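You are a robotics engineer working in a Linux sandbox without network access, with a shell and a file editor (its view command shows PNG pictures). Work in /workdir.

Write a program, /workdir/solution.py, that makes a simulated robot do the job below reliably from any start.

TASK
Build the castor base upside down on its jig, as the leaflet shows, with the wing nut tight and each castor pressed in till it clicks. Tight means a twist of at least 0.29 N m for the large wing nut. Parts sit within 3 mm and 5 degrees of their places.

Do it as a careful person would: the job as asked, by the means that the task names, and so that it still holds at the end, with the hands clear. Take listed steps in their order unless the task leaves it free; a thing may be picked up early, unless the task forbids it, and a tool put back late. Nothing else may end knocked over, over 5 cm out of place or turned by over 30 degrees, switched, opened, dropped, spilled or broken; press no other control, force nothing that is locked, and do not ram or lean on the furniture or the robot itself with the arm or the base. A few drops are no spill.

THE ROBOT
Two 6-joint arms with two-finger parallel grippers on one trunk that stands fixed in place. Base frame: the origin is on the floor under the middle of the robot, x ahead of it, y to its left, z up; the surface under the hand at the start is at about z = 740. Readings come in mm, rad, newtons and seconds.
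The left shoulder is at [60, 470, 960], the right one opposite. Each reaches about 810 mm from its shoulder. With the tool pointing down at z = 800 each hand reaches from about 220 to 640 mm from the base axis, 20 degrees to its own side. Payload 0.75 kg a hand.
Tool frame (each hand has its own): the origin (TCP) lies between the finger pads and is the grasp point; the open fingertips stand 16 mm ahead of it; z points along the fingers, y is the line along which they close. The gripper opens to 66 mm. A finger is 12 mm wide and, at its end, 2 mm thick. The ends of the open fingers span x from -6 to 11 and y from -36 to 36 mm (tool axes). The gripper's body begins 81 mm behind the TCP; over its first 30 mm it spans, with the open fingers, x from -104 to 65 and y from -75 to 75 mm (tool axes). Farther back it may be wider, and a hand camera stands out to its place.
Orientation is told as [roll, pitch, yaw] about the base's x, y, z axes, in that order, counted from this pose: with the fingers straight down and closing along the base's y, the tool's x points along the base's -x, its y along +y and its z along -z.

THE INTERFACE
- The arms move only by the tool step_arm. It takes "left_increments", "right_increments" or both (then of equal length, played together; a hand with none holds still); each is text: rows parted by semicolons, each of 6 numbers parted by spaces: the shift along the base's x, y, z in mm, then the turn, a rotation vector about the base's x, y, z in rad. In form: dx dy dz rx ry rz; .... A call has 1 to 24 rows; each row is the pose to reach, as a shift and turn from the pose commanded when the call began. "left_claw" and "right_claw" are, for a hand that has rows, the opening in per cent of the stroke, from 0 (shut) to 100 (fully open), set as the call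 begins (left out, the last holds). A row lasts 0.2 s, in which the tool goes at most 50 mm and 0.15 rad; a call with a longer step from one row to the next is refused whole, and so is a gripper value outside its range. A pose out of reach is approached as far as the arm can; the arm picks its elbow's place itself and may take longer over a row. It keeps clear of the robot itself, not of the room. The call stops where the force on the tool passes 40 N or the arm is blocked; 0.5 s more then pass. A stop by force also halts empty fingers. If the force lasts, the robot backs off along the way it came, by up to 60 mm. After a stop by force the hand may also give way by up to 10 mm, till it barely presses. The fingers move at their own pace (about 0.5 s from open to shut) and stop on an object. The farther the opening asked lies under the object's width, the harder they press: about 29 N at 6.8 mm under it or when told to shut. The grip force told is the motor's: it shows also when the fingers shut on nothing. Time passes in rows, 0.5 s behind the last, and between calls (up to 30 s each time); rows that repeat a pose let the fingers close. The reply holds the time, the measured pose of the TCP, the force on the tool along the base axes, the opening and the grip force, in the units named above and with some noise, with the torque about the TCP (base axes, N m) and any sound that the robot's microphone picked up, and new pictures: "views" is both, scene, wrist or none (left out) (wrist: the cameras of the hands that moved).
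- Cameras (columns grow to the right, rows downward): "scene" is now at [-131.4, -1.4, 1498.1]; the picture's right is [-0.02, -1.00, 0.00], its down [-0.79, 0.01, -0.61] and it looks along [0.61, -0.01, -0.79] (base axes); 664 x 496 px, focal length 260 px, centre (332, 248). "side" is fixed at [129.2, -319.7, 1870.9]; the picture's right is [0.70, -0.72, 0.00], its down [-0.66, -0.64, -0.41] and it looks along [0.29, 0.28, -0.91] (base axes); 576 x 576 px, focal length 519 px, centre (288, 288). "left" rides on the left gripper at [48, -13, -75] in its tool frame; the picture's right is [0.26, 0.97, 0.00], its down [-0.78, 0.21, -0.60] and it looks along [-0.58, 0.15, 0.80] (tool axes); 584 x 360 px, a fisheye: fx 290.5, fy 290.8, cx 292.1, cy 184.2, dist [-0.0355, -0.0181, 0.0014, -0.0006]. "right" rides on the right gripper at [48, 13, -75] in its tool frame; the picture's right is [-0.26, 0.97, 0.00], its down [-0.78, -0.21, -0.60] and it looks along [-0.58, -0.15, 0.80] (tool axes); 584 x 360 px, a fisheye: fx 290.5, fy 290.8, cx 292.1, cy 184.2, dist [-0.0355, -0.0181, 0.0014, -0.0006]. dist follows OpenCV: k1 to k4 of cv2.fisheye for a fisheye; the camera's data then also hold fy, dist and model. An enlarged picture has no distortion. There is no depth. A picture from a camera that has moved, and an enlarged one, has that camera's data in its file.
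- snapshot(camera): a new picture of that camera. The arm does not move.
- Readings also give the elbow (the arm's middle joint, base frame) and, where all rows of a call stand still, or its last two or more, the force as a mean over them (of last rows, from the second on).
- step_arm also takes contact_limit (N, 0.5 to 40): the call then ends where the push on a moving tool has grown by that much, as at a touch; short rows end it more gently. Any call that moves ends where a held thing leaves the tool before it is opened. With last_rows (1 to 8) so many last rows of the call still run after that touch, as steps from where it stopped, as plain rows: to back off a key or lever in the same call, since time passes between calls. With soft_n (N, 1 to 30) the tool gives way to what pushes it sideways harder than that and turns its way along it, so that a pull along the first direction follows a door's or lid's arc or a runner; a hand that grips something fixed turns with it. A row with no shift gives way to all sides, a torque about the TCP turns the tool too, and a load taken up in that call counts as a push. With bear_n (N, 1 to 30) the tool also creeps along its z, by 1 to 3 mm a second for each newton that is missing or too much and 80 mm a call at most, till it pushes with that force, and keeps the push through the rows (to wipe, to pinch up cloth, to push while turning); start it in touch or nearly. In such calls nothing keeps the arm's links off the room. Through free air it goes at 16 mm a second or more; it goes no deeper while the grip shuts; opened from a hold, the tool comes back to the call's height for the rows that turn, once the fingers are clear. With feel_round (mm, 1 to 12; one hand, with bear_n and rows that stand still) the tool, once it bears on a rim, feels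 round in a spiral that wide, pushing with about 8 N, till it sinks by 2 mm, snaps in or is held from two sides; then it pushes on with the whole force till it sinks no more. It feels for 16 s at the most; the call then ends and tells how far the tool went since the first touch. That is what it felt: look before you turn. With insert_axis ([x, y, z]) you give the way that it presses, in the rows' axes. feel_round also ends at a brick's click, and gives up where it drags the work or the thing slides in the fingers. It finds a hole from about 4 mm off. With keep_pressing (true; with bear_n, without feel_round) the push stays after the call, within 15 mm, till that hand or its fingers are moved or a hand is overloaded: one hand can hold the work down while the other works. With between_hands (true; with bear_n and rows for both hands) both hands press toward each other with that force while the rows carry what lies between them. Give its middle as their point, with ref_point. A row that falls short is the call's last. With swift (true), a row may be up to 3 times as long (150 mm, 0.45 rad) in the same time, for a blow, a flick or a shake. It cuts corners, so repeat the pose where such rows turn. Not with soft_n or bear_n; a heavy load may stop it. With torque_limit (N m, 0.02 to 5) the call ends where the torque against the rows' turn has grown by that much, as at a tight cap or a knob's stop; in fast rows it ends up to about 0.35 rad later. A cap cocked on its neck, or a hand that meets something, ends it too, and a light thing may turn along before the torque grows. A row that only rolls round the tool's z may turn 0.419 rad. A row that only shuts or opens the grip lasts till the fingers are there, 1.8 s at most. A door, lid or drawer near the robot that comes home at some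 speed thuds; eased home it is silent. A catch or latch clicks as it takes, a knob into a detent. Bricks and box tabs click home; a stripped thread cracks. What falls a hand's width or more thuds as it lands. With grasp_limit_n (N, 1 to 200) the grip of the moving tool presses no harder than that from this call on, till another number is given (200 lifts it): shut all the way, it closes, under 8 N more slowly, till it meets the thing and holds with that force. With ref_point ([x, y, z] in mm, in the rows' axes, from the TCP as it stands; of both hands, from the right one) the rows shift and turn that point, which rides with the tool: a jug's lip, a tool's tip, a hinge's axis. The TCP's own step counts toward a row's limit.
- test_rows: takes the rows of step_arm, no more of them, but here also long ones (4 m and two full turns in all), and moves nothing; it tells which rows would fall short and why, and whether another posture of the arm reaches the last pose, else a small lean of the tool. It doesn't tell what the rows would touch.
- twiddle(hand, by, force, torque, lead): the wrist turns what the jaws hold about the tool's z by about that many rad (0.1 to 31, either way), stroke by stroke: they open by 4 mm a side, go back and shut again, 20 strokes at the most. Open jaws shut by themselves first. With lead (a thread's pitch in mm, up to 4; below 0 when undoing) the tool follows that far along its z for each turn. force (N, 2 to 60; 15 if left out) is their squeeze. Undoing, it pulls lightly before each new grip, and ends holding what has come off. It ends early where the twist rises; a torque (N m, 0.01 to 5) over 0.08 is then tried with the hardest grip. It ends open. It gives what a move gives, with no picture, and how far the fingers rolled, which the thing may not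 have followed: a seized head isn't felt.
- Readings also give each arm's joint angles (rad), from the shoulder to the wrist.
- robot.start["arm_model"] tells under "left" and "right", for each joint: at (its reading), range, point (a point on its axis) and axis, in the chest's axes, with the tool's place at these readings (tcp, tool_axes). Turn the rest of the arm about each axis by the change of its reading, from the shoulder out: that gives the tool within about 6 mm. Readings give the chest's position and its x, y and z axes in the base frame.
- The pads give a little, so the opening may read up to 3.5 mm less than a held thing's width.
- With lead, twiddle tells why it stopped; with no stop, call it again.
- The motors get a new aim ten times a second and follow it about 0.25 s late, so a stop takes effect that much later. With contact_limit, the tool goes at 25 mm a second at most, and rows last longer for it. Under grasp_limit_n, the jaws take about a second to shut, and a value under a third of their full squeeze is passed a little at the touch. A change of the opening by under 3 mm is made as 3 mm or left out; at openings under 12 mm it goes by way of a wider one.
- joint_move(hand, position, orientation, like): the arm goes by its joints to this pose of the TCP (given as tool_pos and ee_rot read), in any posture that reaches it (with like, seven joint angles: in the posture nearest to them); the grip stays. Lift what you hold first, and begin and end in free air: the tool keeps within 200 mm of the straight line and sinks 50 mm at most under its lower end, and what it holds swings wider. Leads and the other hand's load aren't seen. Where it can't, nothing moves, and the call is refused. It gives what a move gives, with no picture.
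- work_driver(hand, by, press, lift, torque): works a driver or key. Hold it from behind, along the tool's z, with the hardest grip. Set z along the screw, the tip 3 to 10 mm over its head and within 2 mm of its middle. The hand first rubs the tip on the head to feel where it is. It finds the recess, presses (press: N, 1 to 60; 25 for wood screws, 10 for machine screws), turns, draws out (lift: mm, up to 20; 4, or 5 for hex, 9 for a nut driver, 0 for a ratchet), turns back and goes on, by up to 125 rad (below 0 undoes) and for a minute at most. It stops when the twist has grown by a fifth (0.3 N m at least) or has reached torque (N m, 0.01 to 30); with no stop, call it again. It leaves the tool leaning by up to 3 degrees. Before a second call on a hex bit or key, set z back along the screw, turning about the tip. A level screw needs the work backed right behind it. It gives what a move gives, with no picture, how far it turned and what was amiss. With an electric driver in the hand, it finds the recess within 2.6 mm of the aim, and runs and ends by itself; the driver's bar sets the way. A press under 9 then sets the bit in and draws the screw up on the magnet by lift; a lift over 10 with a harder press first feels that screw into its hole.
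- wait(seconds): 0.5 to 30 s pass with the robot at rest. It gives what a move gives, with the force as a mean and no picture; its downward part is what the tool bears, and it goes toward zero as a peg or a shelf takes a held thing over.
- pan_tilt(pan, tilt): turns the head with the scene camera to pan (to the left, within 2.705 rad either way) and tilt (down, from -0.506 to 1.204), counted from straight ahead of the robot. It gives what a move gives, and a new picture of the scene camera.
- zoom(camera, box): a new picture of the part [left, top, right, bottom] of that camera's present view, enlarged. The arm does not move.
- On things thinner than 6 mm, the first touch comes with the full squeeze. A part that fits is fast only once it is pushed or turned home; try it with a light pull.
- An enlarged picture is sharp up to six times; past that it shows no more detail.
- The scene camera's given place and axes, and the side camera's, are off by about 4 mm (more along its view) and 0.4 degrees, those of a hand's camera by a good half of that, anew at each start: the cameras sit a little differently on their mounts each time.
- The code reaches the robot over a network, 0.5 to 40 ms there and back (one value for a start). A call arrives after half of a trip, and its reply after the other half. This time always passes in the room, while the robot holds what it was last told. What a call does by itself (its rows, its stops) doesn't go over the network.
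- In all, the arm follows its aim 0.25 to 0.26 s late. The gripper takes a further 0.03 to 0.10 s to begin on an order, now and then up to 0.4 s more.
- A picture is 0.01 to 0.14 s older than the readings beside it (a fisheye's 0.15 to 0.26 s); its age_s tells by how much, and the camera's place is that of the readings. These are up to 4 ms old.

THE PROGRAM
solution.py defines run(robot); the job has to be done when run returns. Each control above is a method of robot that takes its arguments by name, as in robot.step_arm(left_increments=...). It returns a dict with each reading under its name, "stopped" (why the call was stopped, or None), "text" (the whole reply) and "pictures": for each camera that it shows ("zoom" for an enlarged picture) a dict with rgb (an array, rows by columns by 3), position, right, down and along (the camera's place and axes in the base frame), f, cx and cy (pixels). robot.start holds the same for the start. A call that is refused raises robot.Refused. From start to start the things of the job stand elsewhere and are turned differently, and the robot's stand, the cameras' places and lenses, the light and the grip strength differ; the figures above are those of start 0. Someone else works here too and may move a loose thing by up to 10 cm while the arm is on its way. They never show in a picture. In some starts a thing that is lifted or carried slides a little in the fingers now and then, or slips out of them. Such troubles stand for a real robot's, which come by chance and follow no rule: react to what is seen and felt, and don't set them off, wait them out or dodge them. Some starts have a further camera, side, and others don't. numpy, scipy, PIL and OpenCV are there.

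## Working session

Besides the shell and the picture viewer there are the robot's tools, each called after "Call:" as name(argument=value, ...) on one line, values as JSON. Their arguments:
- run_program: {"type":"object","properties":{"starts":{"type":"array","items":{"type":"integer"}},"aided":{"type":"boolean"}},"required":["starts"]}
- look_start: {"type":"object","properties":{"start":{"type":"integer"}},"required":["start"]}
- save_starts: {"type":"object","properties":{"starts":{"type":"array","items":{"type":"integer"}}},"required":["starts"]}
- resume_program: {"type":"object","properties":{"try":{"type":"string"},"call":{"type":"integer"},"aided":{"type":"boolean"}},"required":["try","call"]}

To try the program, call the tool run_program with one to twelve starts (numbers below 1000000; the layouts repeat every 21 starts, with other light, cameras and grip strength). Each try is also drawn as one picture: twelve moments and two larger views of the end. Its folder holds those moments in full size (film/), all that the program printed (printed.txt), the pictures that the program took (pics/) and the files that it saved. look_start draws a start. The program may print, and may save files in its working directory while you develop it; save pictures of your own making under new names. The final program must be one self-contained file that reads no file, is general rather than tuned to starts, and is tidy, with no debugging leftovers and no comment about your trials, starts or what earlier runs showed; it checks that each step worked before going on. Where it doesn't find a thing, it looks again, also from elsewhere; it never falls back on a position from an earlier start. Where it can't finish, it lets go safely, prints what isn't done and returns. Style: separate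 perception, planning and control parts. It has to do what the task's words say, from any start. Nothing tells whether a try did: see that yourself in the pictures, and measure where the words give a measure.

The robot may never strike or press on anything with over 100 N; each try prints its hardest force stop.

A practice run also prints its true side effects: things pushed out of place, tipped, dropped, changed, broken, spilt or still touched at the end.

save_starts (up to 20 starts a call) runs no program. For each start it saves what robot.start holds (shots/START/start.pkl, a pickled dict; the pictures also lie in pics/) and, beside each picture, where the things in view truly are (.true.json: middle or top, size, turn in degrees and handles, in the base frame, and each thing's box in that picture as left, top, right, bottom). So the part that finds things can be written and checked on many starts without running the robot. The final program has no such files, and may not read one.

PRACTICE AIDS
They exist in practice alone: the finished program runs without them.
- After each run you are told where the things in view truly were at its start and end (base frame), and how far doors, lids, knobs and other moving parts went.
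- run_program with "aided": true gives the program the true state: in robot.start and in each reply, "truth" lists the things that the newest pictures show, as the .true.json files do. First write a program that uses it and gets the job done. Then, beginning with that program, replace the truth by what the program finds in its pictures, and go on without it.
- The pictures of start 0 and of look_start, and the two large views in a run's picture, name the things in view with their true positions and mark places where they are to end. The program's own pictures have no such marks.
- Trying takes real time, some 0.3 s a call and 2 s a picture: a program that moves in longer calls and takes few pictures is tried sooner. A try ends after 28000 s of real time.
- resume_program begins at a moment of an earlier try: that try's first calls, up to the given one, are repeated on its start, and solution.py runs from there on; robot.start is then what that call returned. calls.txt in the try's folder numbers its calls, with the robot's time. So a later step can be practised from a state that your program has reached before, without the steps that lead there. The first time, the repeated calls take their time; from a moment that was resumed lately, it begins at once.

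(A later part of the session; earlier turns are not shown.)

```bash
cd /workdir; cat src/41_work.py
```

```text
def field(point, half):
    """The corners of a cube round a point, for a picture to take in."""
    return point + half * np.array(list(itertools.product((-1, 1), repeat=3)))


class Worker:
    """The skills: moving about, looking, taking, putting down, seating and turning the hub."""

    def __init__(self, rig, scene):
        self.rig, self.scene = rig, scene
        self.observer, self.planner = Observer(scene), Planner(scene, rig.arms)

    def travel(self, arm, pose, opening=None, rest=0):
        """Takes a hand through free air to a pose, and keeps it still there for some rows."""
        chain, points = arm.chain, arm.points() if opening is None else arm.points(opening)
        q = chain.solve(pose)
        resync = norm(difference(pose, arm.pose)[:3]) > 150 and chain.allows(q, 0.04)
        for _ in range(2):
            route = Space(self.scene).route(chain, arm.q, q, points, arm.mass) if chain.allows(q, -0.03) else None
            if route is None:
                raise Trouble(f"the {arm.side} arm has no free way to where it is needed")
            arm.follow(route, opening, 0 if resync else rest)
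            if abs(arm.q - q).max() < 0.12:
                break
        else:
            raise Trouble(f"the {arm.side} arm does not get to where it is needed")
        if resync:
            with contextlib.suppress(Trouble):
                arm.sync(q)
            arm.send([arm.aim] * rest)

    def park(self, but=None):
        for arm in self.rig.arms:
            pose = park_pose(arm.chain)
            if arm is not but and norm(difference(pose, arm.pose)[:3]) > 50:
                self.travel(arm, pose)

    def look_from(self, arm, tool, opening=None):
        """Brings a hand to where its camera has a good view of what it would grip at a tool pose."""
        pose = Space(self.scene).above(look_pose(tool), arm.points(opening or arm.opening), 6)
        self.travel(arm, pose, opening, rest=2)

    def picture_of(self, arm, body):
        return arm.picture(apply(body.pose, body.shape.corners(22)))

    def calibrate(self):
        """Looks at the hub from some sides with each hand, to learn how the arms truly stand."""
        hub, calibration = self.scene.hub, Calibration(self.rig.arms, self.scene.hub)
        for arm in self.rig.arms:
            found = 0
            for view in ((0, 55, 240), (40, 45, 230), (0, 58, 240, 69), (-40, 45, 230), (0, 58, 240, -69),
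                         (20, 38, 270), (-20, 38, 270), (0, 45, 300)):
                pose = view_pose(arm, self.scene.centre + 50 * EZ, *view)
                if found < 5 and arm.chain.allows(arm.chain.solve(pose), 0.05):
                    self.travel(arm, pose, arm.STROKE, rest=2)
                    picture = arm.picture()
                    if mount := find_mount(picture, arm.mount, arm.fingers()):
                        calibration.add(arm, mount, False)
                    if find_camera(picture, hub, 0.05 if found else 0.2):
                        calibration.add(arm, picture.camera, True)
                        calibration.solve()
                        found += 1
            self.park()
            if found < 3:
                raise Trouble(f"the {arm.side} hand's camera does not find the hub")

    def survey(self):
        """Looks over the work top with the head, and from close by at fitted parts that it misses."""
        self.park()
        view, gone = self.rig.head_view(), []
        for shape, slot in self.observer.overview(view):
            seat = (self.scene.hub.pose @ seat_pose(shape, slot))[:3, 3]
            arm = self.approach(seat)
            if arm and not self.observer.confirm(arm.picture(field(seat, 70)), shape, slot):
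                gone.append(self.scene.fitted.pop((shape, slot)))
        if gone:
            self.observer.overview(view)

    def approach(self, point):
        """Brings a hand to where its camera has a wide view of a point; gives the arm, or None."""
        arm = min(self.rig.arms, key=lambda arm: norm(point - arm.chain.shoulder))
        space = Space(self.scene)
        for view in itertools.product((0, 35, -35), (70, 58, 82, 46), (260, 320)):
            pose = view_pose(arm, point, *view)
            if arm.chain.allows(arm.chain.solve(pose), 0.05) and space.clearance(pose, arm.points()) > space.GAP:
                self.park(but=arm)
                self.travel(arm, pose, arm.STROKE, rest=2)
                return arm
        return None

    def inspect(self, point):
        """Looks for loose parts round a point, with the camera of the nearer hand."""
        if arm := self.approach(point):
            self.observer.close_view(arm.picture())

    def sight(self, move):
        """Looks closely at a move's part; gives the number of the grip to take it with, and the picture."""
        arm, body, grips = move.arm, move.body, GRIPS[move.body.shape]
        grip = self.planner.grip_for(move, 0.15)
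        self.park(but=arm)
        for _ in range(3):
            self.look_from(arm, body.pose @ grips.poses[grip], grips.openings[grip])
            view = self.picture_of(arm, body)
            if not self.observer.refine(view, body):
                self.scene.loose.remove(body)
                raise Mislaid(body)
            grip = self.planner.grip_for(move, 1.0)
            if grip is None:
                raise Replan
            if abs(arm.chain.solve(look_pose(body.pose @ grips.poses[grip])) - arm.q).max() < 0.6:
                break
        return grip, view

    def reach(self, arm, tool, opening):
        """Brings the open fingers down round what they are to grip."""
        over = Space(self.scene).above(tool, hand_points(arm.chain, opening))
        self.travel(arm, over, opening)
        arm.settle(over, 1.5, 5.0, 1.5 * DEG, tries=2)
        arm.line(tool, pace=10)
        if difference(tool, arm.pose)[2] < -7:
            raise Trouble("the fingers met something on their way down")
        arm.settle(tool, 0.9, 1.1, 1.5 * DEG, tries=3)

    def grasp(self, arm, body, grip):
        grips = GRIPS[body.shape]
        self.reach(arm, body.pose @ grips.poses[grip], grips.openings[grip])
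        arm.grip(0)
        if not -4.5 < arm.opening - grips.widths[grip] < 3:
            raise Trouble(f"the fingers did not close on the {body.shape.name} as planned")
        held = inverse(arm.pose) @ body.pose
        held = shift(0, -(held @ grips.poses[grip])[1, 3], 0) @ held
        self.scene.loose.remove(body)
        arm.load = Load(body.shape, body.pose, held, grips.widths[grip], grips.openings[grip], grips.presses[grip])

    def lift(self, arm):
        start = arm.pose
        for _ in range(2):
            if difference(arm.pose, start)[2] < 14:
                arm.trace([raised(arm.pose, height) for height in (4, 9, 18, 32)])
        self.check_grip(arm)

    def check_grip(self, arm):
        if arm.opening < arm.load.width - 8:
            raise Trouble(f"the {arm.load.shape.name} has slipped out of the fingers")

    def look_at_load(self, arm, around=np.zeros((0, 3))):
        """Fits the held part anew; gives the picture, which takes in some more points, and the part's body."""
        self.check_grip(arm)
        load = arm.load
        cloud = apply(load.held, load.shape.cloud)
        view = arm.picture(np.r_[around, apply(arm.pose, cloud[np.linalg.norm(cloud, axis=1) < 65]),
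                                 field(apply(arm.pose, PAD), 22)])
        body = self.observer.find_load(view, arm.pose, load)
        return view, body or Body(arm.pose @ load.held, shape=load.shape)

    def release(self, arm, expected):
        """Lets go and looks where the part has come to rest; gives the picture and the part's body."""
        load, tool = arm.load, arm.pose
        arm.relax()
        arm.grip(load.opening)
        arm.load, body = None, Body(expected, shape=load.shape)
        self.scene.loose.append(body)
        self.look_from(arm, tool)
        view = self.picture_of(arm, body)
        if not self.observer.find_released(view, body):
            self.scene.loose.remove(body)
            raise Mislaid(body)
        return view, body

    def put_down(self, arm, staging=None):
        """Puts the held part on a free place of the work top."""
        load = arm.load
        staging = staging or self.planner.staging(Body(arm.pose @ load.held, shape=load.shape))
        for _ in range(3):
            place, held = staging.best(Space(self.scene), arm, load), load.held
            self.travel(arm, raised(place, 25) @ inverse(held), rest=2)
            self.look_at_load(arm)
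            if norm(difference(load.held, held)[3:]) < 8 * DEG:
                break
        tool = place @ inverse(load.held)
        arm.line(raised(tool, 6), pace=10)
        arm.settle(raised(tool, 5), 3.0, 1.5, 1.0 * DEG, tries=2)
        arm.line(raised(tool, -2.5), pace=3, free=False)
        self.release(arm, place)

    def seat(self, arm):
        """Puts the held part into an empty seat, or down again if it is not held so that it can go in."""
        load = arm.load
        for _ in range(3):
            choice, held = self.planner.seat_for(arm, load), load.held
            if choice is None:
                self.put_down(arm)
                return
            insertion = Insertion(self, arm, *choice)
            insertion.sight()
            if norm(difference(load.held, held)[3:]) < 4 * DEG:
                break
        insertion.enter()
        self.finish(insertion)

    def finish(self, insertion):
        """Takes a part the rest of the way into its seat, lets go and checks that it sits."""
        arm, shape = insertion.arm, insertion.shape
        if arm.load.presses:
            clicked = insertion.press()
        else:
            clicked = False
            arm.line(insertion.tool(insertion.fitting.end), pace=6, free=False)
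        view, body = self.release(arm, insertion.seat)
        slot = self.observer.seated_slot(view, body)
        if slot is None:
            raise Replan
        if clicked or shape is not CASTOR:
            self.scene.adopt(body, slot)

    def carry_out(self, move):
        """Takes a loose part to its seat or to a staging place. One that sits already is left there."""
        arm, body = move.arm, move.body
        grip, view = self.sight(move)
        slot = self.observer.seated_slot(view, body) if body.shape is self.scene.next_shape() else None
        if slot is not None and body.shape is not CASTOR:
            self.scene.adopt(body, slot)
            return
        self.planner.tried.append(body.pose @ GRIPS[body.shape].poses[grip])
        self.grasp(arm, body, grip)
        if slot is not None and arm.load.presses:
            insertion = Insertion(self, arm, slot, self.scene.seat_like(body, slot))
            insertion.look()
            self.finish(insertion)
        else:
            self.lift(arm)
            if move.staging:
                self.put_down(arm, move.staging)
            else:
                self.seat(arm)
        self.planner.tried.pop()

    def turn_hub(self, angle):
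        """Turns the hub by as much of an angle as one push on a leg can."""
        push = self.planner.push(angle)
        if push is None:
            raise Trouble("no leg is within reach to turn the hub by")
        arm, scene = push.arm, self.scene
        riders = {body: inverse(scene.hub.pose) @ body.pose for body in scene.riders()}
        self.park(but=arm)
        self.travel(arm, Space(scene).above(push.start, hand_points(arm.chain, 0)), 0)
        arm.line(push.start, pace=12)
        arm.settle(push.start, 2.0, 2.0, 2 * DEG, tries=1)
        arm.line(push.path[0], pace=6)
        arm.trace(push.path[1:], rest=1, free=False)
        scene.turn_hub(push.angle)
        for body, pose in riders.items():
            body.pose = scene.hub.pose @ pose
        arm.line(arm.pose @ inverse(push.path[0]) @ blend(push.path[0], push.start, 0.6), pace=6)
        self.travel(arm, Space(scene).above(look_pose(arm.pose), arm.points(50), 6))
        arm.grip(50)
        self.look_at_leg(arm, push.slot)

    def look_at_leg(self, arm, slot):
        leg = Body(self.scene.hub.pose @ seat_pose(LEG, slot), shape=LEG)
        pose = self.observer.find_leg(self.picture_of(arm, leg), leg.pose, slot)
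        if pose is None:
            raise Trouble("a fitted leg is not where it should be")
        return pose

    def tighten(self):
        """Holds a leg with one hand and runs the nut down with the other till it is tight."""
        fork = self.planner.fork()
        brace = fork and self.planner.brace(fork)
        if not brace:
            raise Trouble("the nut and a leg are not both within reach")
        helper, slot, grip = brace
        self.park(but=helper)
        self.look_from(helper, self.scene.hub.pose @ seat_pose(LEG, slot) @ grip, 60)
        self.reach(helper, self.look_at_leg(helper, slot) @ grip, 60)
        helper.grip(0)
        if abs(helper.opening - 33) > 5:
            raise Trouble("the fingers did not close on a leg's end")
        self.travel(fork.arm, fork.pose(STUD_TOP + 32), Arm.STROKE, rest=2)
        Spanner(self, fork).run()
        self.park(but=helper)
        helper.grip(60)

    def recover(self):
        """Frees the hands after a step that went wrong, and puts down what they still carry."""
        for arm in sorted(self.rig.arms, key=lambda arm: norm(arm.pose[:2, 3] - self.scene.centre[:2])):
            if arm.load and arm.opening < arm.load.width - 8:
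                arm.load = None
            if not arm.load and 5 < arm.opening < 55:
                arm.relax()
                arm.grip(arm.opening + 10)
            if way_up := Space(self.scene).climb(arm.chain, arm.q, arm.points(), arm.mass)[1:]:
                arm.follow(way_up, free=False)
            if not arm.synced:
                arm.sync()
        for arm in self.rig.arms:
            if arm.load:
                self.put_down(arm)


class Insertion:
    """Bringing a held part into a seat, by what the hand's camera sees of both."""

    OFFSETS = np.array([(0, 0, 0), (0, 0, 0), (1, 0, 0), (-0.5, 0.9, 0), (-0.5, -0.9, 0)])     # of the tries

    def __init__(self, worker, arm, slot, seat):
        self.worker, self.arm, self.slot, self.shape = worker, arm, slot, arm.load.shape
        self.fitting = FITTINGS[self.shape]
        self.support = worker.scene.hub.pose @ support_pose(self.shape, slot)
        self.local, self.offset = inverse(self.support) @ seat, np.zeros(3)

    @property
    def seat(self):
        return self.support @ self.local

    @property
    def tip(self):
        """The part's leading end, in the tool's frame."""
        return apply(self.arm.load.held, self.fitting.tip)

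    @property
    def miss(self):
        """Where the leading end is, from where it is when the part sits."""
        return apply(self.arm.pose, self.tip) - apply(self.seat, self.fitting.tip) - self.offset

    @property
    def entered(self):
        entry, bite = self.fitting.entry, self.fitting.bite
        return self.miss[2] < entry - bite and norm(self.miss[:2]) < max(2 * bite, 3)

    def tool(self, height):
        return shift(self.offset + height * EZ) @ self.seat @ inverse(self.arm.load.held)

    @property
    def mouth(self):
        return apply(self.seat, self.fitting.tip) + self.fitting.entry * EZ

    def look(self, doubt=3.0):
        """Fits the part and its seat anew; tells whether the seat was seen."""
        on_leg = self.fitting.support is LEG
        around = field(self.mouth, 32) if on_leg else field(self.worker.scene.centre + 55 * EZ, 45)
        view, body = self.worker.look_at_load(self.arm, np.r_[around, field(self.mouth, 20)])
        support = self.worker.observer.find_support(view, self.shape, self.slot, self.support, [body], doubt)
        if support is not None:
            self.support = support
        return support is not None

    def sight(self):
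        """Finds the seat from over it, or from farther back if it is not well in the picture there."""
        arm, space, over = self.arm, Space(self.worker.scene), self.tool(self.fitting.entry + 14)
        back = unit((over @ arm.mount)[:3, 2] * [-1, -1, 0])
        poses = [over] + [space.above(shift(back * distance) @ over, arm.points(), 5) for distance in (35, 70, 105)]
        poses = [pose for pose in poses if arm.chain.allows(arm.chain.solve(pose), -0.02)]
        poses.sort(key=lambda pose: -min(arm.margin(pose, self.mouth), 35))
        for pose in poses[:3]:
            self.worker.travel(arm, pose, rest=2)
            if self.look():
                return
        raise Trouble(f"the seat of the {self.shape.name} is not to be seen")

    def align(self):
        """Brings the leading end just over the mouth."""
        height, play = self.fitting.entry + 3.5, self.fitting.play
        if norm(self.miss[:2]) > 25:
            self.worker.travel(self.arm, self.tool(height + 10))
        self.arm.line(self.tool(height + 1), pace=8)
        for _ in range(3):
            self.arm.settle(self.tool(height), 0.75 * play, 1.8, 0.7 * DEG, tries=4, point=self.tip)
            self.arm.send([self.arm.aim])
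            self.look(doubt=1.0)
            if norm(self.miss[:2]) < play and norm(difference(self.tool(height), self.arm.pose)[3:]) < 1.3 * DEG:
                return

    def enter(self):
        """Gets the leading end into the mouth. Where it lands on the rim it is slid in, or offered anew."""
        entry, drift = self.fitting.entry, np.zeros(3)
        depth = entry - self.fitting.bite - 6
        for offset in self.OFFSETS:
            self.offset = offset * self.fitting.play - drift
            self.align()
            self.arm.line(self.tool(depth), pace=4, rest=1, free=False)
            self.offset = np.zeros(3)
            seen = self.look()
            drift = np.clip(drift + self.miss * [0.5, 0.5, 0], -2, 2)
            for _ in range(2):
                if seen and not self.entered and norm(self.miss[:2]) < 5:
                    self.slide(depth)
                    seen = self.look()
            if self.entered:
                return
            self.arm.line(raised(self.arm.pose, entry + 6 - self.miss[2]), pace=6)
            if not seen:
                self.sight()
        raise Trouble(f"the {self.shape.name} does not go into its seat")

    def slide(self, depth):
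        """Sweeps the leading end over the mouth; the farther sideways, since the arm is softest that way."""
        miss, tool = self.miss * [1, 1, 0], self.tool(depth)
        sideways = unit(np.cross(EZ, self.mouth - self.arm.chain.shoulder))
        sweep = -unit(miss + 2 * sideways * (miss @ sideways)) * (norm(miss) + 3.5)
        self.arm.trace([shift(sweep * share) @ tool for share in (0.4, 0.7, 1, 1, 0.3, -0.4, 0)], rest=1, free=False)

    def press(self):
        """Presses the part down, harder and harder; tells whether it clicked."""
        arm, snaps = self.arm, self.worker.rig.snaps
        arm.line(self.tool(2), pace=4, free=False)
        for force in (10, 16, 21, 25, 29, 32):
            arm.press(self.tool(0.5), self.tip, force)
            if self.worker.rig.snaps > snaps:
                return True
        return False


class Spanner:
    """Running the wing nut down by half turns, with the fingers astride it."""

    TIGHT_LAG = 5.5 * DEG       # of the roll joint: some 0.7 N m, well over what is asked
    ASTRIDE, END = 26.0, 2.95

    def __init__(self, worker, fork):
        self.worker, self.scene, self.fork, self.arm = worker, worker.scene, fork, fork.arm
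        self.level, self.posture = math.inf, fork.arm.q

    def run(self):
        height = self.measure()
        for _ in range(24):
            self.lower(max(HUB_TOP + DISC_TOP + WASHER_TOP + height + 4, 87))
            firm = self.stroke(slowly=height < 0.9)
            height = self.measure()
            if firm and height < 0.5:
                self.scene.tight = True
                return
        raise Trouble("the wing nut does not come down")

    def measure(self):
        """The nut's height over the washer."""
        height = self.worker.observer.find_nut(self.arm.picture(field(self.scene.centre + 78 * EZ, 45)))
        if height is None:
            raise Trouble("the wing nut is not to be seen on the stud")
        return height

    def lower(self, level):
        if abs(level - self.level) > 2 or (level == 87 != self.level):
            self.level = level
            self.arm.line(self.fork.pose(level), pace=8)
            self.arm.settle(self.fork.pose(level), 1.0, 1.5, 1.0 * DEG, point=(0, 0, 12))

    def stroke(self, slowly):
        """Turns the nut by up to half a turn; tells whether it came up tight."""
        arm, firm, self.posture = self.arm, False, self.arm.q
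        self.roll(self.fork.roll_for(self.scene.hub.pose @ self.scene.fitted[NUT, 0]))
        for count in range(60):
            lag = np.subtract(*arm.rolled)
            step = (0.25 if lag < 2 * DEG else 0.12) if slowly else math.inf
            self.roll(min(arm.rolled[0] + step, self.END), *(() if count else (self.ASTRIDE, 3)))
            firm = np.subtract(*arm.rolled) > self.TIGHT_LAG
            if firm or arm.rolled[0] > self.END - 0.01:
                break
        self.roll(arm.rolled[1] - 0.2, arm.STROKE)
        self.roll(0, arm.STROKE, 1)
        return firm

    def roll(self, angle, opening=None, pause=0):
        """Rolls the hand. The robot stops where a wing slips off a finger, which does no harm."""
        try:
            self.arm.roll(angle, opening, pause)
        except Stopped:
            self.arm.sync(np.r_[self.posture[:5], self.arm.q[5]])
```

```bash
cd /workdir; cat src/40_arm.py src/12_fittings.py src/32_grips.py
```

```text
# ======================================================================================
# Control
# ======================================================================================

class Trouble(Exception):
    """A step that did not go as planned."""


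class Stopped(Trouble):
    """A move that the robot ended early."""


class Mislaid(Trouble):
    """A part that is not where it was thought to be."""

    def __init__(self, body):
        super().__init__(f"the {body.shape.name} is not where it was")
        self.body = body


class Replan(Trouble):
    """A step that has to be planned anew from what a closer look has shown."""


class Arm:
    """One arm: where it truly is, and how its soft joints are brought where they should be."""

    PLAY = np.array([0.05, 0.15, 0.35, 0.1, 0.15, 0.12]) * DEG      # of the joints' friction
    GIVE = np.array([0, 2, 1, 3, 2, 0]) * 1e-3 * DEG                # sag for each mm of lever
    STALL = 4.2 * DEG           # the lag of a shoulder that is too weak to rise
    STROKE = 66.0

    def __init__(self, rig, side):
        self.rig, self.side = rig, side
        start = rig.robot.start
        self.chain = Chain(start["arm_model"][side], start["chest position"])
        self.read(start)
        self.lens = View(start["pictures"][side])
        self.mount = inverse(self.chain.reading(self.q)) @ self.lens.told
        self.load = None
        self.bias = np.zeros(6)                     # where the joints rest, beyond their sag
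        self.aim = self.q - self.sag(self.q)        # the joint angles that were last commanded
        self.synced = False                         # whether those are known, not just guessed

    def read(self, reply):
        side = self.side
        axes = Rotation.from_euler("xyz", reply[side + "_ee_rot"]).as_matrix() @ DOWN
        coarse = np.array(reply[side + "_joint angles"])[Chain.JOINTS]
        fine = self.chain.angles(frame(axes, reply[side + "_tool_pos"]))
        self.q = fine if abs(fine - coarse).max() < 0.02 else coarse
        self.opening = reply[side + "_grip_width"]

    @property
    def pose(self):
        return self.chain.forward(self.q)

    @property
    def mass(self):
        return GRIPS[self.load.shape].mass if self.load else 0.0

    @property
    def reserve(self):
        return self.chain.reserve(self.q, self.mass)

    def points(self, *openings):
        """Points all over the hand and its load, in the tool's frame."""
        points = hand_points(self.chain, self.opening, *openings)
        return np.r_[points, apply(self.load.held, self.load.shape.cloud)] if self.load else points

    def sag(self, q):
        return self.bias - self.chain.jacobian(q)[2] * (self.GIVE + GRAVITY * self.mass / Chain.STIFFNESS)

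    def play(self, q):
        """By how much each joint trails its aim. The shoulder's friction grows with its burden."""
        return self.PLAY * [1, 1 + abs(self.chain.burden(q, self.mass)) / 2, 1, 1, 1, 1]

    def send(self, aims, opening=None):
        """Commands a row for each set of joint angles."""
        options = {} if opening is None else {self.side + "_claw": float(min(100 * opening / self.STROKE, 100))}
        for first in range(0, len(aims), 24):
            chunk, origin = np.clip(aims[first:first + 24], *self.chain.stops), self.chain.reading(self.aim)
            rows = [difference(self.chain.reading(aim), origin) for aim in chunk]
            options[self.side + "_increments"] = "; ".join(
                " ".join(f"{value:.5f}" for value in row) for row in rows)
            reply = self.rig.call("step_arm", **options)
            if reply["stopped"] or "out of reach" in reply["text"]:
                self.lose_aim()
                raise Stopped(f"the {self.side} arm stopped: {reply['stopped'] or 'out of reach'}")
            self.aim = chunk[-1]

    def lose_aim(self):
        """Takes up from the readings, after the robot has changed the commanded pose itself."""
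        self.aim, self.synced = self.q - self.sag(self.q), False

    def sync(self, q=None):
        """Commands a pose outright, in free air, so that the steps from it are known again."""
        q = self.q if q is None else q
        aim = q - self.sag(q) + self.bias
        pose = self.chain.reading(aim)
        angles = Rotation.from_matrix(pose[:3, :3] @ DOWN).as_euler("xyz")
        reply = self.rig.call("joint_move", hand=self.side, position=pose[:3, 3].tolist(),
                              orientation=angles.tolist(), like=np.insert(aim, 2, 0).tolist())
        self.aim, self.bias, self.synced = aim, np.zeros(6), True
        if reply["stopped"] or abs(self.q - q).max() > 0.1:
            self.lose_aim()

    def follow(self, path, opening=None, rest=0, free=True):
        """Takes the joints along a list of angles, leading each by what its friction holds back.

        rest is the number of rows to stand still after that; free says that the hand ends in
        free air, where the way the joints trail tells how far they sag.
        """
        aims, play = [self.aim], self.play(self.q)
        held, way = self.q.copy(), np.zeros(6)
        lead = np.clip(self.aim - self.q + self.sag(self.q), -play, play)
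        for goal in path:
            way, play = np.where(abs(goal - held) > 0.04 * DEG, np.sign(goal - held), 0), self.play(goal)
            held, lead = np.where(way, goal, held), np.where(way, way * play, lead * 0.5)
            aims += self.rows_between(aims[-1], goal - self.sag(goal) + lead)
        self.send(aims[1:] + aims[-1:] * rest, opening)
        lag = self.q - self.aim
        if lag[1] + lag[2] / 2 > self.STALL and self.reserve < 1.5:
            self.chain.strength -= max(self.reserve + 0.1, 0)
            self.sync()
        elif free:
            trailing = self.sag(self.q) - lag
            expected = np.where(way, way * play, np.clip(trailing, -play, play))
            step = np.clip((expected - trailing) * 0.55, -0.4 * DEG, 0.4 * DEG)
            self.bias = np.clip(self.bias + step, -2 * DEG, 2 * DEG)

    def rows_between(self, old, new):
        """Aims from old to new, so many that no row is too long. A burdened shoulder rises slowly."""
        rate = max(0.012, (self.chain.reserve(np.array([old, new]), self.mass).min() - 0.3) / 20)
        count = max(1, math.ceil((old - new)[1] / rate))
        while True:
            aims = np.linspace(old, new, count + 1)
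            poses = self.chain.reading(aims)
            steps = np.array([difference(a, b) for a, b in zip(poses[1:], poses)])
            excess = max(np.linalg.norm(steps[:, :3], axis=1).max() / 48,
                         np.linalg.norm(steps[:, 3:], axis=1).max() / 0.145,
                         abs(new - old).max() / count / 0.25)
            if excess <= 1:
                return list(aims[1:])
            count = max(count + 1, int(count * excess))

    def line(self, goal, pace=30.0, **options):
        """Takes the tool straight to a pose, by pace in each row."""
        start = self.pose
        step = difference(goal, start)
        count = max(1, math.ceil(max(norm(step[:3]) / pace, norm(step[3:]) / 0.11)))
        self.trace([blend(start, goal, (k + 1) / count) for k in range(count)], **options)

    def trace(self, poses, **options):
        """Takes the tool through some poses that lie close together."""
        path = [self.q]
        for pose in poses:
            path.append(self.chain.toward(pose, path[-1], self.mass))
            miss = difference(pose, self.chain.forward(path[-1]))
            if norm(miss[:3]) > 4 or norm(miss[3:]) > 12 * DEG or abs(path[-1] - path[-2]).max() > 1.5:
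                raise Trouble(f"a move of the {self.side} arm is out of reach")
        self.follow(path[1:], **options)

    def settle(self, goal, across=0.6, along=1.5, lean=0.6 * DEG, tries=5, point=(0, 0, 0)):
        """Nudges the joints till a point of the tool is at its place in the goal."""
        lean *= 4 if self.reserve < 0 else 1
        for count in range(tries + 1):
            miss = apply(goal, point) - apply(self.pose, point)
            if (norm(miss[:2]) < across and abs(miss[2]) < along
                    and norm(difference(goal, self.pose)[3:]) < lean):
                return True
            if count < tries:
                self.follow([self.q + self.nudge(goal, point, across, along, lean)])
        return False

    def nudge(self, goal, point, across, along, lean):
        """The joints' step toward a goal, leaving alone those that need not move."""
        pose, jacobian = self.pose, self.chain.jacobian(self.q)
        jacobian[:3] += np.cross(jacobian[3:].T, pose[:3, :3] @ point).T
        miss = np.r_[apply(goal, point) - apply(pose, point), difference(goal, pose)[3:]]
        scale = 1 / np.array([across, across, along, lean, lean, lean])
        jacobian, miss = jacobian * scale[:, None], miss * scale
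        jitter = np.linalg.norm(jacobian * (self.play(self.q) * 0.25 + 0.025 * DEG), axis=0) ** 2
        best, least, weak = np.zeros(6), math.inf, self.reserve < 0
        for moving in map(np.array, itertools.product((False, True), repeat=6)):
            if moving.any():
                step = np.zeros(6)
                step[moving] = np.linalg.lstsq(jacobian[:, moving], miss, rcond=None)[0]
                cost = norm(jacobian @ step - miss) ** 2 + jitter[moving].sum() * 0.3
                if cost < least and abs(step).max() < 0.3 and not (weak and step[1] < 0):
                    best, least = step, cost
        return best

    def press(self, goal, point, force):
        """Aims so far beyond a pose that a point of the tool, held up there, bears straight down."""
        q = self.chain.solve(goal)
        jacobian = self.chain.jacobian(q)
        torques = -force * (jacobian[2] + np.cross(jacobian[3:].T, goal[:3, :3] @ point)[:, 2]) / 1000
        flex, play = torques / Chain.STIFFNESS, self.play(q)
        aim = q - self.sag(q) + flex + np.clip(flex, -play, play)
        self.send([*np.linspace(self.aim, aim, 4)[1:], aim])

    def relax(self):
        """Stops bearing on what the hand touches."""
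        self.follow([self.q], free=False)

    def roll(self, angle, opening=None, pause=0):
        """Rolls the hand to an angle about the tool's z, after a pause of so many rows for the fingers."""
        aim = np.r_[self.aim[:5], angle * self.chain.signs[5]]
        aims = np.linspace(self.aim, aim, 2 + int(abs(aim - self.aim)[5] / 0.4))[1:]
        self.send([self.aim] * pause + list(aims), opening)

    @property
    def rolled(self):
        """The roll that was commanded, and the one that was reached."""
        return self.aim[5] * self.chain.signs[5], self.q[5] * self.chain.signs[5]

    def grip(self, opening):
        self.send([self.aim] * 2, opening)

    def fingers(self):
        """The fingers as bodies in the tool's frame."""
        return [Body(shift(0, side * self.opening / 2, 0), shape=FINGERS[side]) for side in (1, -1)]

    def pixels(self, tool, points):
        """Where some points lie in the wide picture of the hand's camera, with the tool at a pose."""
        local = apply(inverse(tool @ self.mount), points)
        return unit(local[..., :2]) * np.arccos(unit(local)[..., 2:]) * self.lens.f * 0.985 + self.lens.centre

    def margin(self, tool, point):
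        """How many pixels inside that picture a point lies."""
        pixel = self.pixels(tool, point)
        return min(*pixel, *(self.lens.size - pixel))

    def picture(self, points=None):
        """An enlarged picture from the hand's camera that takes in some points, or the fingers."""
        camera, box = self.pose @ self.mount, np.array([[92.0, 0.0], [492.0, 360.0]])
        if points is not None:
            pixels, size = self.pixels(self.pose, points), self.lens.size
            middle = (pixels.min(0) + pixels.max(0)) / 2
            half = np.minimum(np.maximum(np.ptp(pixels, axis=0) / 2, 55), [200, size[1] / 2])
            middle = np.clip(middle, half, size - half)
            box = np.array([middle - half, middle + half])
        reply = self.rig.call("zoom", camera=self.side, box=box.ravel().round(1).tolist())
        view = View(reply["pictures"]["zoom"], Body(camera))
        view.covers = [(b.shape, inverse(self.mount) @ b.pose, True) for b in self.fingers()]
        return view


class Rig:
    """The robot: both arms and the head."""

    def __init__(self, robot):
        self.robot, self.head, self.snaps = robot, None, 0
        self.arms = [Arm(self, "left"), Arm(self, "right")]

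    def call(self, control, **arguments):
        try:
            reply = getattr(self.robot, control)(**arguments)
        except self.robot.Refused as refusal:
            raise Trouble(f"{control} was refused: {refusal}") from refusal
        if "left_tool_pos" in reply:
            self.snaps += str(reply.get("heard")).count("snap")
            for arm in self.arms:
                arm.read(reply)
        return reply

    def head_view(self):
        """One sharp picture of all the work top, out of enlarged parts of the head's."""
        self.head = self.head or View(self.call("pan_tilt", pan=0, tilt=0.85)["pictures"]["scene"])
        pixels = self.head.project([*itertools.product((220, 900), (-760, 620), [TABLE]), (970, 0, TABLE + 270)])
        low, high = np.maximum(pixels.min(0), 0), np.minimum(pixels.max(0), self.head.size)
        tile = self.head.size / min(6, 1500 / self.head.f)
        firsts = map(np.linspace, low, high - tile, np.ceil((high - low) / tile).astype(int))
        return View(stitch([self.call("zoom", camera="scene", box=np.r_[first, first + tile].tolist())["pictures"]["zoom"]
                            for first in map(np.array, itertools.product(*firsts))]))


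@dataclasses.dataclass
class Fitting:
    """How a kind of part goes in. Heights are those of the part over its seat."""

    count: int
    seat: np.ndarray            # in the frame of its support
    support: Shape
    entry: float                # where its leading end meets the mouth
    end: float                  # where the hand takes it before letting go
    play: float                 # how far off the middle its leading end may be at the mouth
    bite: float = 4.0           # how far past the mouth it has to go to count as entered
    tip: tuple = (0, 0, 0)      # the leading end, in the part's frame
    spins: int = 24             # in how many turns about its z it may be offered


FITTINGS = {                    # in the leaflet's order
    LEG: Fitting(5, shift(LEG_SEAT, 0, SLOT_FLOOR), HUB, 40, -5, 0.5, tip=(-82, 0, 0), spins=1),
    DISC: Fitting(1, shift(0, 0, HUB_TOP), HUB, STUD_TOP - HUB_TOP, -3, 0.7),
    WASHER: Fitting(1, shift(0, 0, HUB_TOP + DISC_TOP), HUB, STUD_TOP - HUB_TOP - DISC_TOP, 7.5, 0.7, bite=2),
    NUT: Fitting(1, shift(0, 0, STUD_TOP - 1.5), HUB, 2, -4, 0.6, bite=-0.5),
    BUSH: Fitting(5, shift(SOCKET, 0, SOCKET_TOP + FLANGE - BUSH_TOP), LEG, BUSH_TOP - FLANGE, 6, 0.8),
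    CASTOR: Fitting(5, shift(SOCKET, 0, SOCKET_TOP + FLANGE), LEG, STEM, 0, 0.7, tip=(0, 0, -STEM))}


def support_pose(shape, slot):
    """The frame, in the hub's, that the seat of a part in one of the five slots is given in."""
    station = turn(EZ, slot * 72 * DEG)
    return station @ FITTINGS[LEG].seat if FITTINGS[shape].support is LEG else station


def seat_pose(shape, slot):
    return support_pose(shape, slot) @ FITTINGS[shape].seat


NEVER = math.inf


def fan(point, closings, approach, tilts, width, room, cost=0.0, seating=lambda axes: NEVER, presses=False):
    """Grips on a point: closing along each of some lines, coming in at each tilt about that line.

    room is how much wider than the part the fingers open; seating gives, for the tool's axes in
    the part's frame, what it costs more to put the part in with that grip.
    """
    for closing, tilt, side in itertools.product(closings, tilts, (1, -1)):
        along = rot(np.asarray(closing) * tilt * DEG) @ approach
        axes = np.c_[np.cross(side * closing, along), side * closing, along]
        yield frame(axes, point - axes @ PAD), width, min(width + room, 66), cost, seating(axes), presses


def spokes(angles, axis=EZ, first=EY):
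    return [rot(axis * angle * DEG) @ first for angle in angles]


def from_above(extra=0.0, camera_on_top=0.4):
    """A seating cost that favours the hand's camera looking in under the part."""
    return lambda axes: extra + (axes[2, 0] > 0.05) * camera_on_top if axes[2, 2] < -0.6 else NEVER


class Grips:
    """The ways to hold a kind of part of some mass (kg); the other fields have an entry for each grip."""

    def __init__(self, *fans, mass=0.0):
        self.mass = mass
        fields = map(np.array, zip(*itertools.chain(*fans)))
        self.poses, self.widths, self.openings, self.costs, self.seating, self.presses = fields

    def rate(self, space, chain, poses, among=None):
        """The cost of each grip (columns) on a part at each of some poses (rows)."""
        among = np.ones(len(self.poses), bool) if among is None else among
        costs = np.full((len(poses), len(among)), NEVER)
        tools = (poses[:, None] @ self.poses[among]).reshape(-1, 4, 4)
        jaws = (np.tile(field[among], len(poses)) for field in (self.openings, self.widths))
        costs[:, among] = space.rate(chain, tools, *jaws, self.mass).reshape(len(poses), -1)
        return costs


def leg_grips():
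    def head_in_sight(extra):
        return lambda axes: extra + 1.5 * axes[0, 2] ** 2 if axes[0, 0] > 0 else NEVER
    tilts = range(-35, 36, 7)
    for room, cost in ((22, 0), (12, 0.7)):
        yield fan((-45, 0, 24), [EY], -EZ, tilts, 34.6, room, cost, head_in_sight(0))
        yield fan((-20, 0, 22), [EY], -EZ, tilts, 32.6, room, cost, head_in_sight(0.6))
        yield fan((8, 0, 20), [EY], -EZ, tilts, 30.3, room, cost)
        yield fan((SOCKET, 0, 26), spokes((-30, 0, 30)), -EZ, range(-30, 31, 15), 33.9, room, cost + 1.5)
    for tilt in range(-48, 49, 12):     # the socket's rim, for a leg that lies crosswise and far off
        height = 29 + 4.3 * math.cos(tilt * DEG) + 5.3 * abs(math.sin(tilt * DEG))
        yield fan((SOCKET, 0, height), spokes(range(45, 136, 15)), -EZ, [tilt], 33.9, 16, 3.0)


def castor_grips():
    def stem_in_sight(extra):
        return lambda axes: extra if axes[2, 0] < 0 else NEVER
    for side in (1, -1):
        for tilt, extra in ((28, 1.0), (35, 0), (40, 0.1), (45, 0.4)):      # the fork: firm enough to press
            yield fan(AXLE - 2 * EZ, [EX], side * EY, [-side * tilt], 44.4, 20, 0, stem_in_sight(extra), True)
        yield fan(AXLE - 2 * EZ, [EX], side * EY, -side * np.arange(-30, 16, 15), 44.4, 20)
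        yield fan(AXLE - side * 15.5 * EY, spokes(range(0, 180, 15), EY, EX), side * EY,
                  range(-60, 61, 15), 40, 16)                               # a wheel's tread
    yield fan(AXLE, [EY], -EZ, range(0, 360, 15), 42.4, 18, 0,              # the wheels' faces
              lambda axes: 5 + (axes[0, 0] > 0) if axes[2, 2] < -0.7 else NEVER)


def bush_grips():
    around = spokes(range(0, 180, 15))
    yield fan((0, 0, 23.5), around, -EZ, (-54, -47, -40, *range(-32, 33, 8), 40, 47, 54), 25, 17, 0, from_above())
    yield fan((0, 0, 23.5), around, -EZ, range(-36, 37, 18), 25, 8, 0.7, from_above())
    yield fan((0, 0, 23.5), around, -EZ, (-80, -64, 64, 80), 25, 17, 0.3)
    yield fan((0, 0, 9), around, EZ, (-50, -35, 0, 35, 50), 16, 20, 0.5)


def nut_grips():
    for room, cost in ((20, 0), (10, 0.7)):
        yield fan((0, 0, 9), spokes((-15, 0, 15)), -EZ, range(-40, 41, 8), 23, room, cost, from_above())
        yield fan((0, 0, 9), spokes((-30, 30)), -EZ, range(-24, 25, 8), 23, room, cost + 0.2, from_above())
    yield fan((0, 0, 19), [EX], -EZ, range(0, 360, 12), 49.6, 16, 1.0, from_above(1.0))
    for x in (-19, 19):                 # one wing, where there is no room for more
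        yield fan((x, 0, 20), [EY], -EZ, range(-45, 46, 15), 4.7, 10, 2.0)


def washer_grips():
    around = spokes(range(0, 180, 15))
    yield fan((0, 0, -0.3), around, -EZ, range(-32, 33, 8), 30, 18, 0, from_above())
    for tilt in range(-32, 33, 8):      # for a washer that lies flat: with the fingertips just clear
        height = 4.3 * math.cos(tilt * DEG) + 5.3 * abs(math.sin(tilt * DEG)) + 0.3
        yield fan((0, 0, height), around, -EZ, [tilt], 30, 18, 1.5, from_above())


def disc_grips():
    for step, tilts in ((15, range(-42, 43, 6)), (5, (-54, -51, -48, 48, 51, 54))):
        yield fan((0, 0, 12), spokes(range(0, 180, step)), -EZ, tilts, 40, 18, 0, from_above(camera_on_top=3))


GRIPS = {
    LEG: Grips(*leg_grips(), mass=0.25), DISC: Grips(*disc_grips(), mass=0.4), WASHER: Grips(*washer_grips()),
    NUT: Grips(*nut_grips()), BUSH: Grips(*bush_grips()), CASTOR: Grips(*castor_grips(), mass=0.06)}
```

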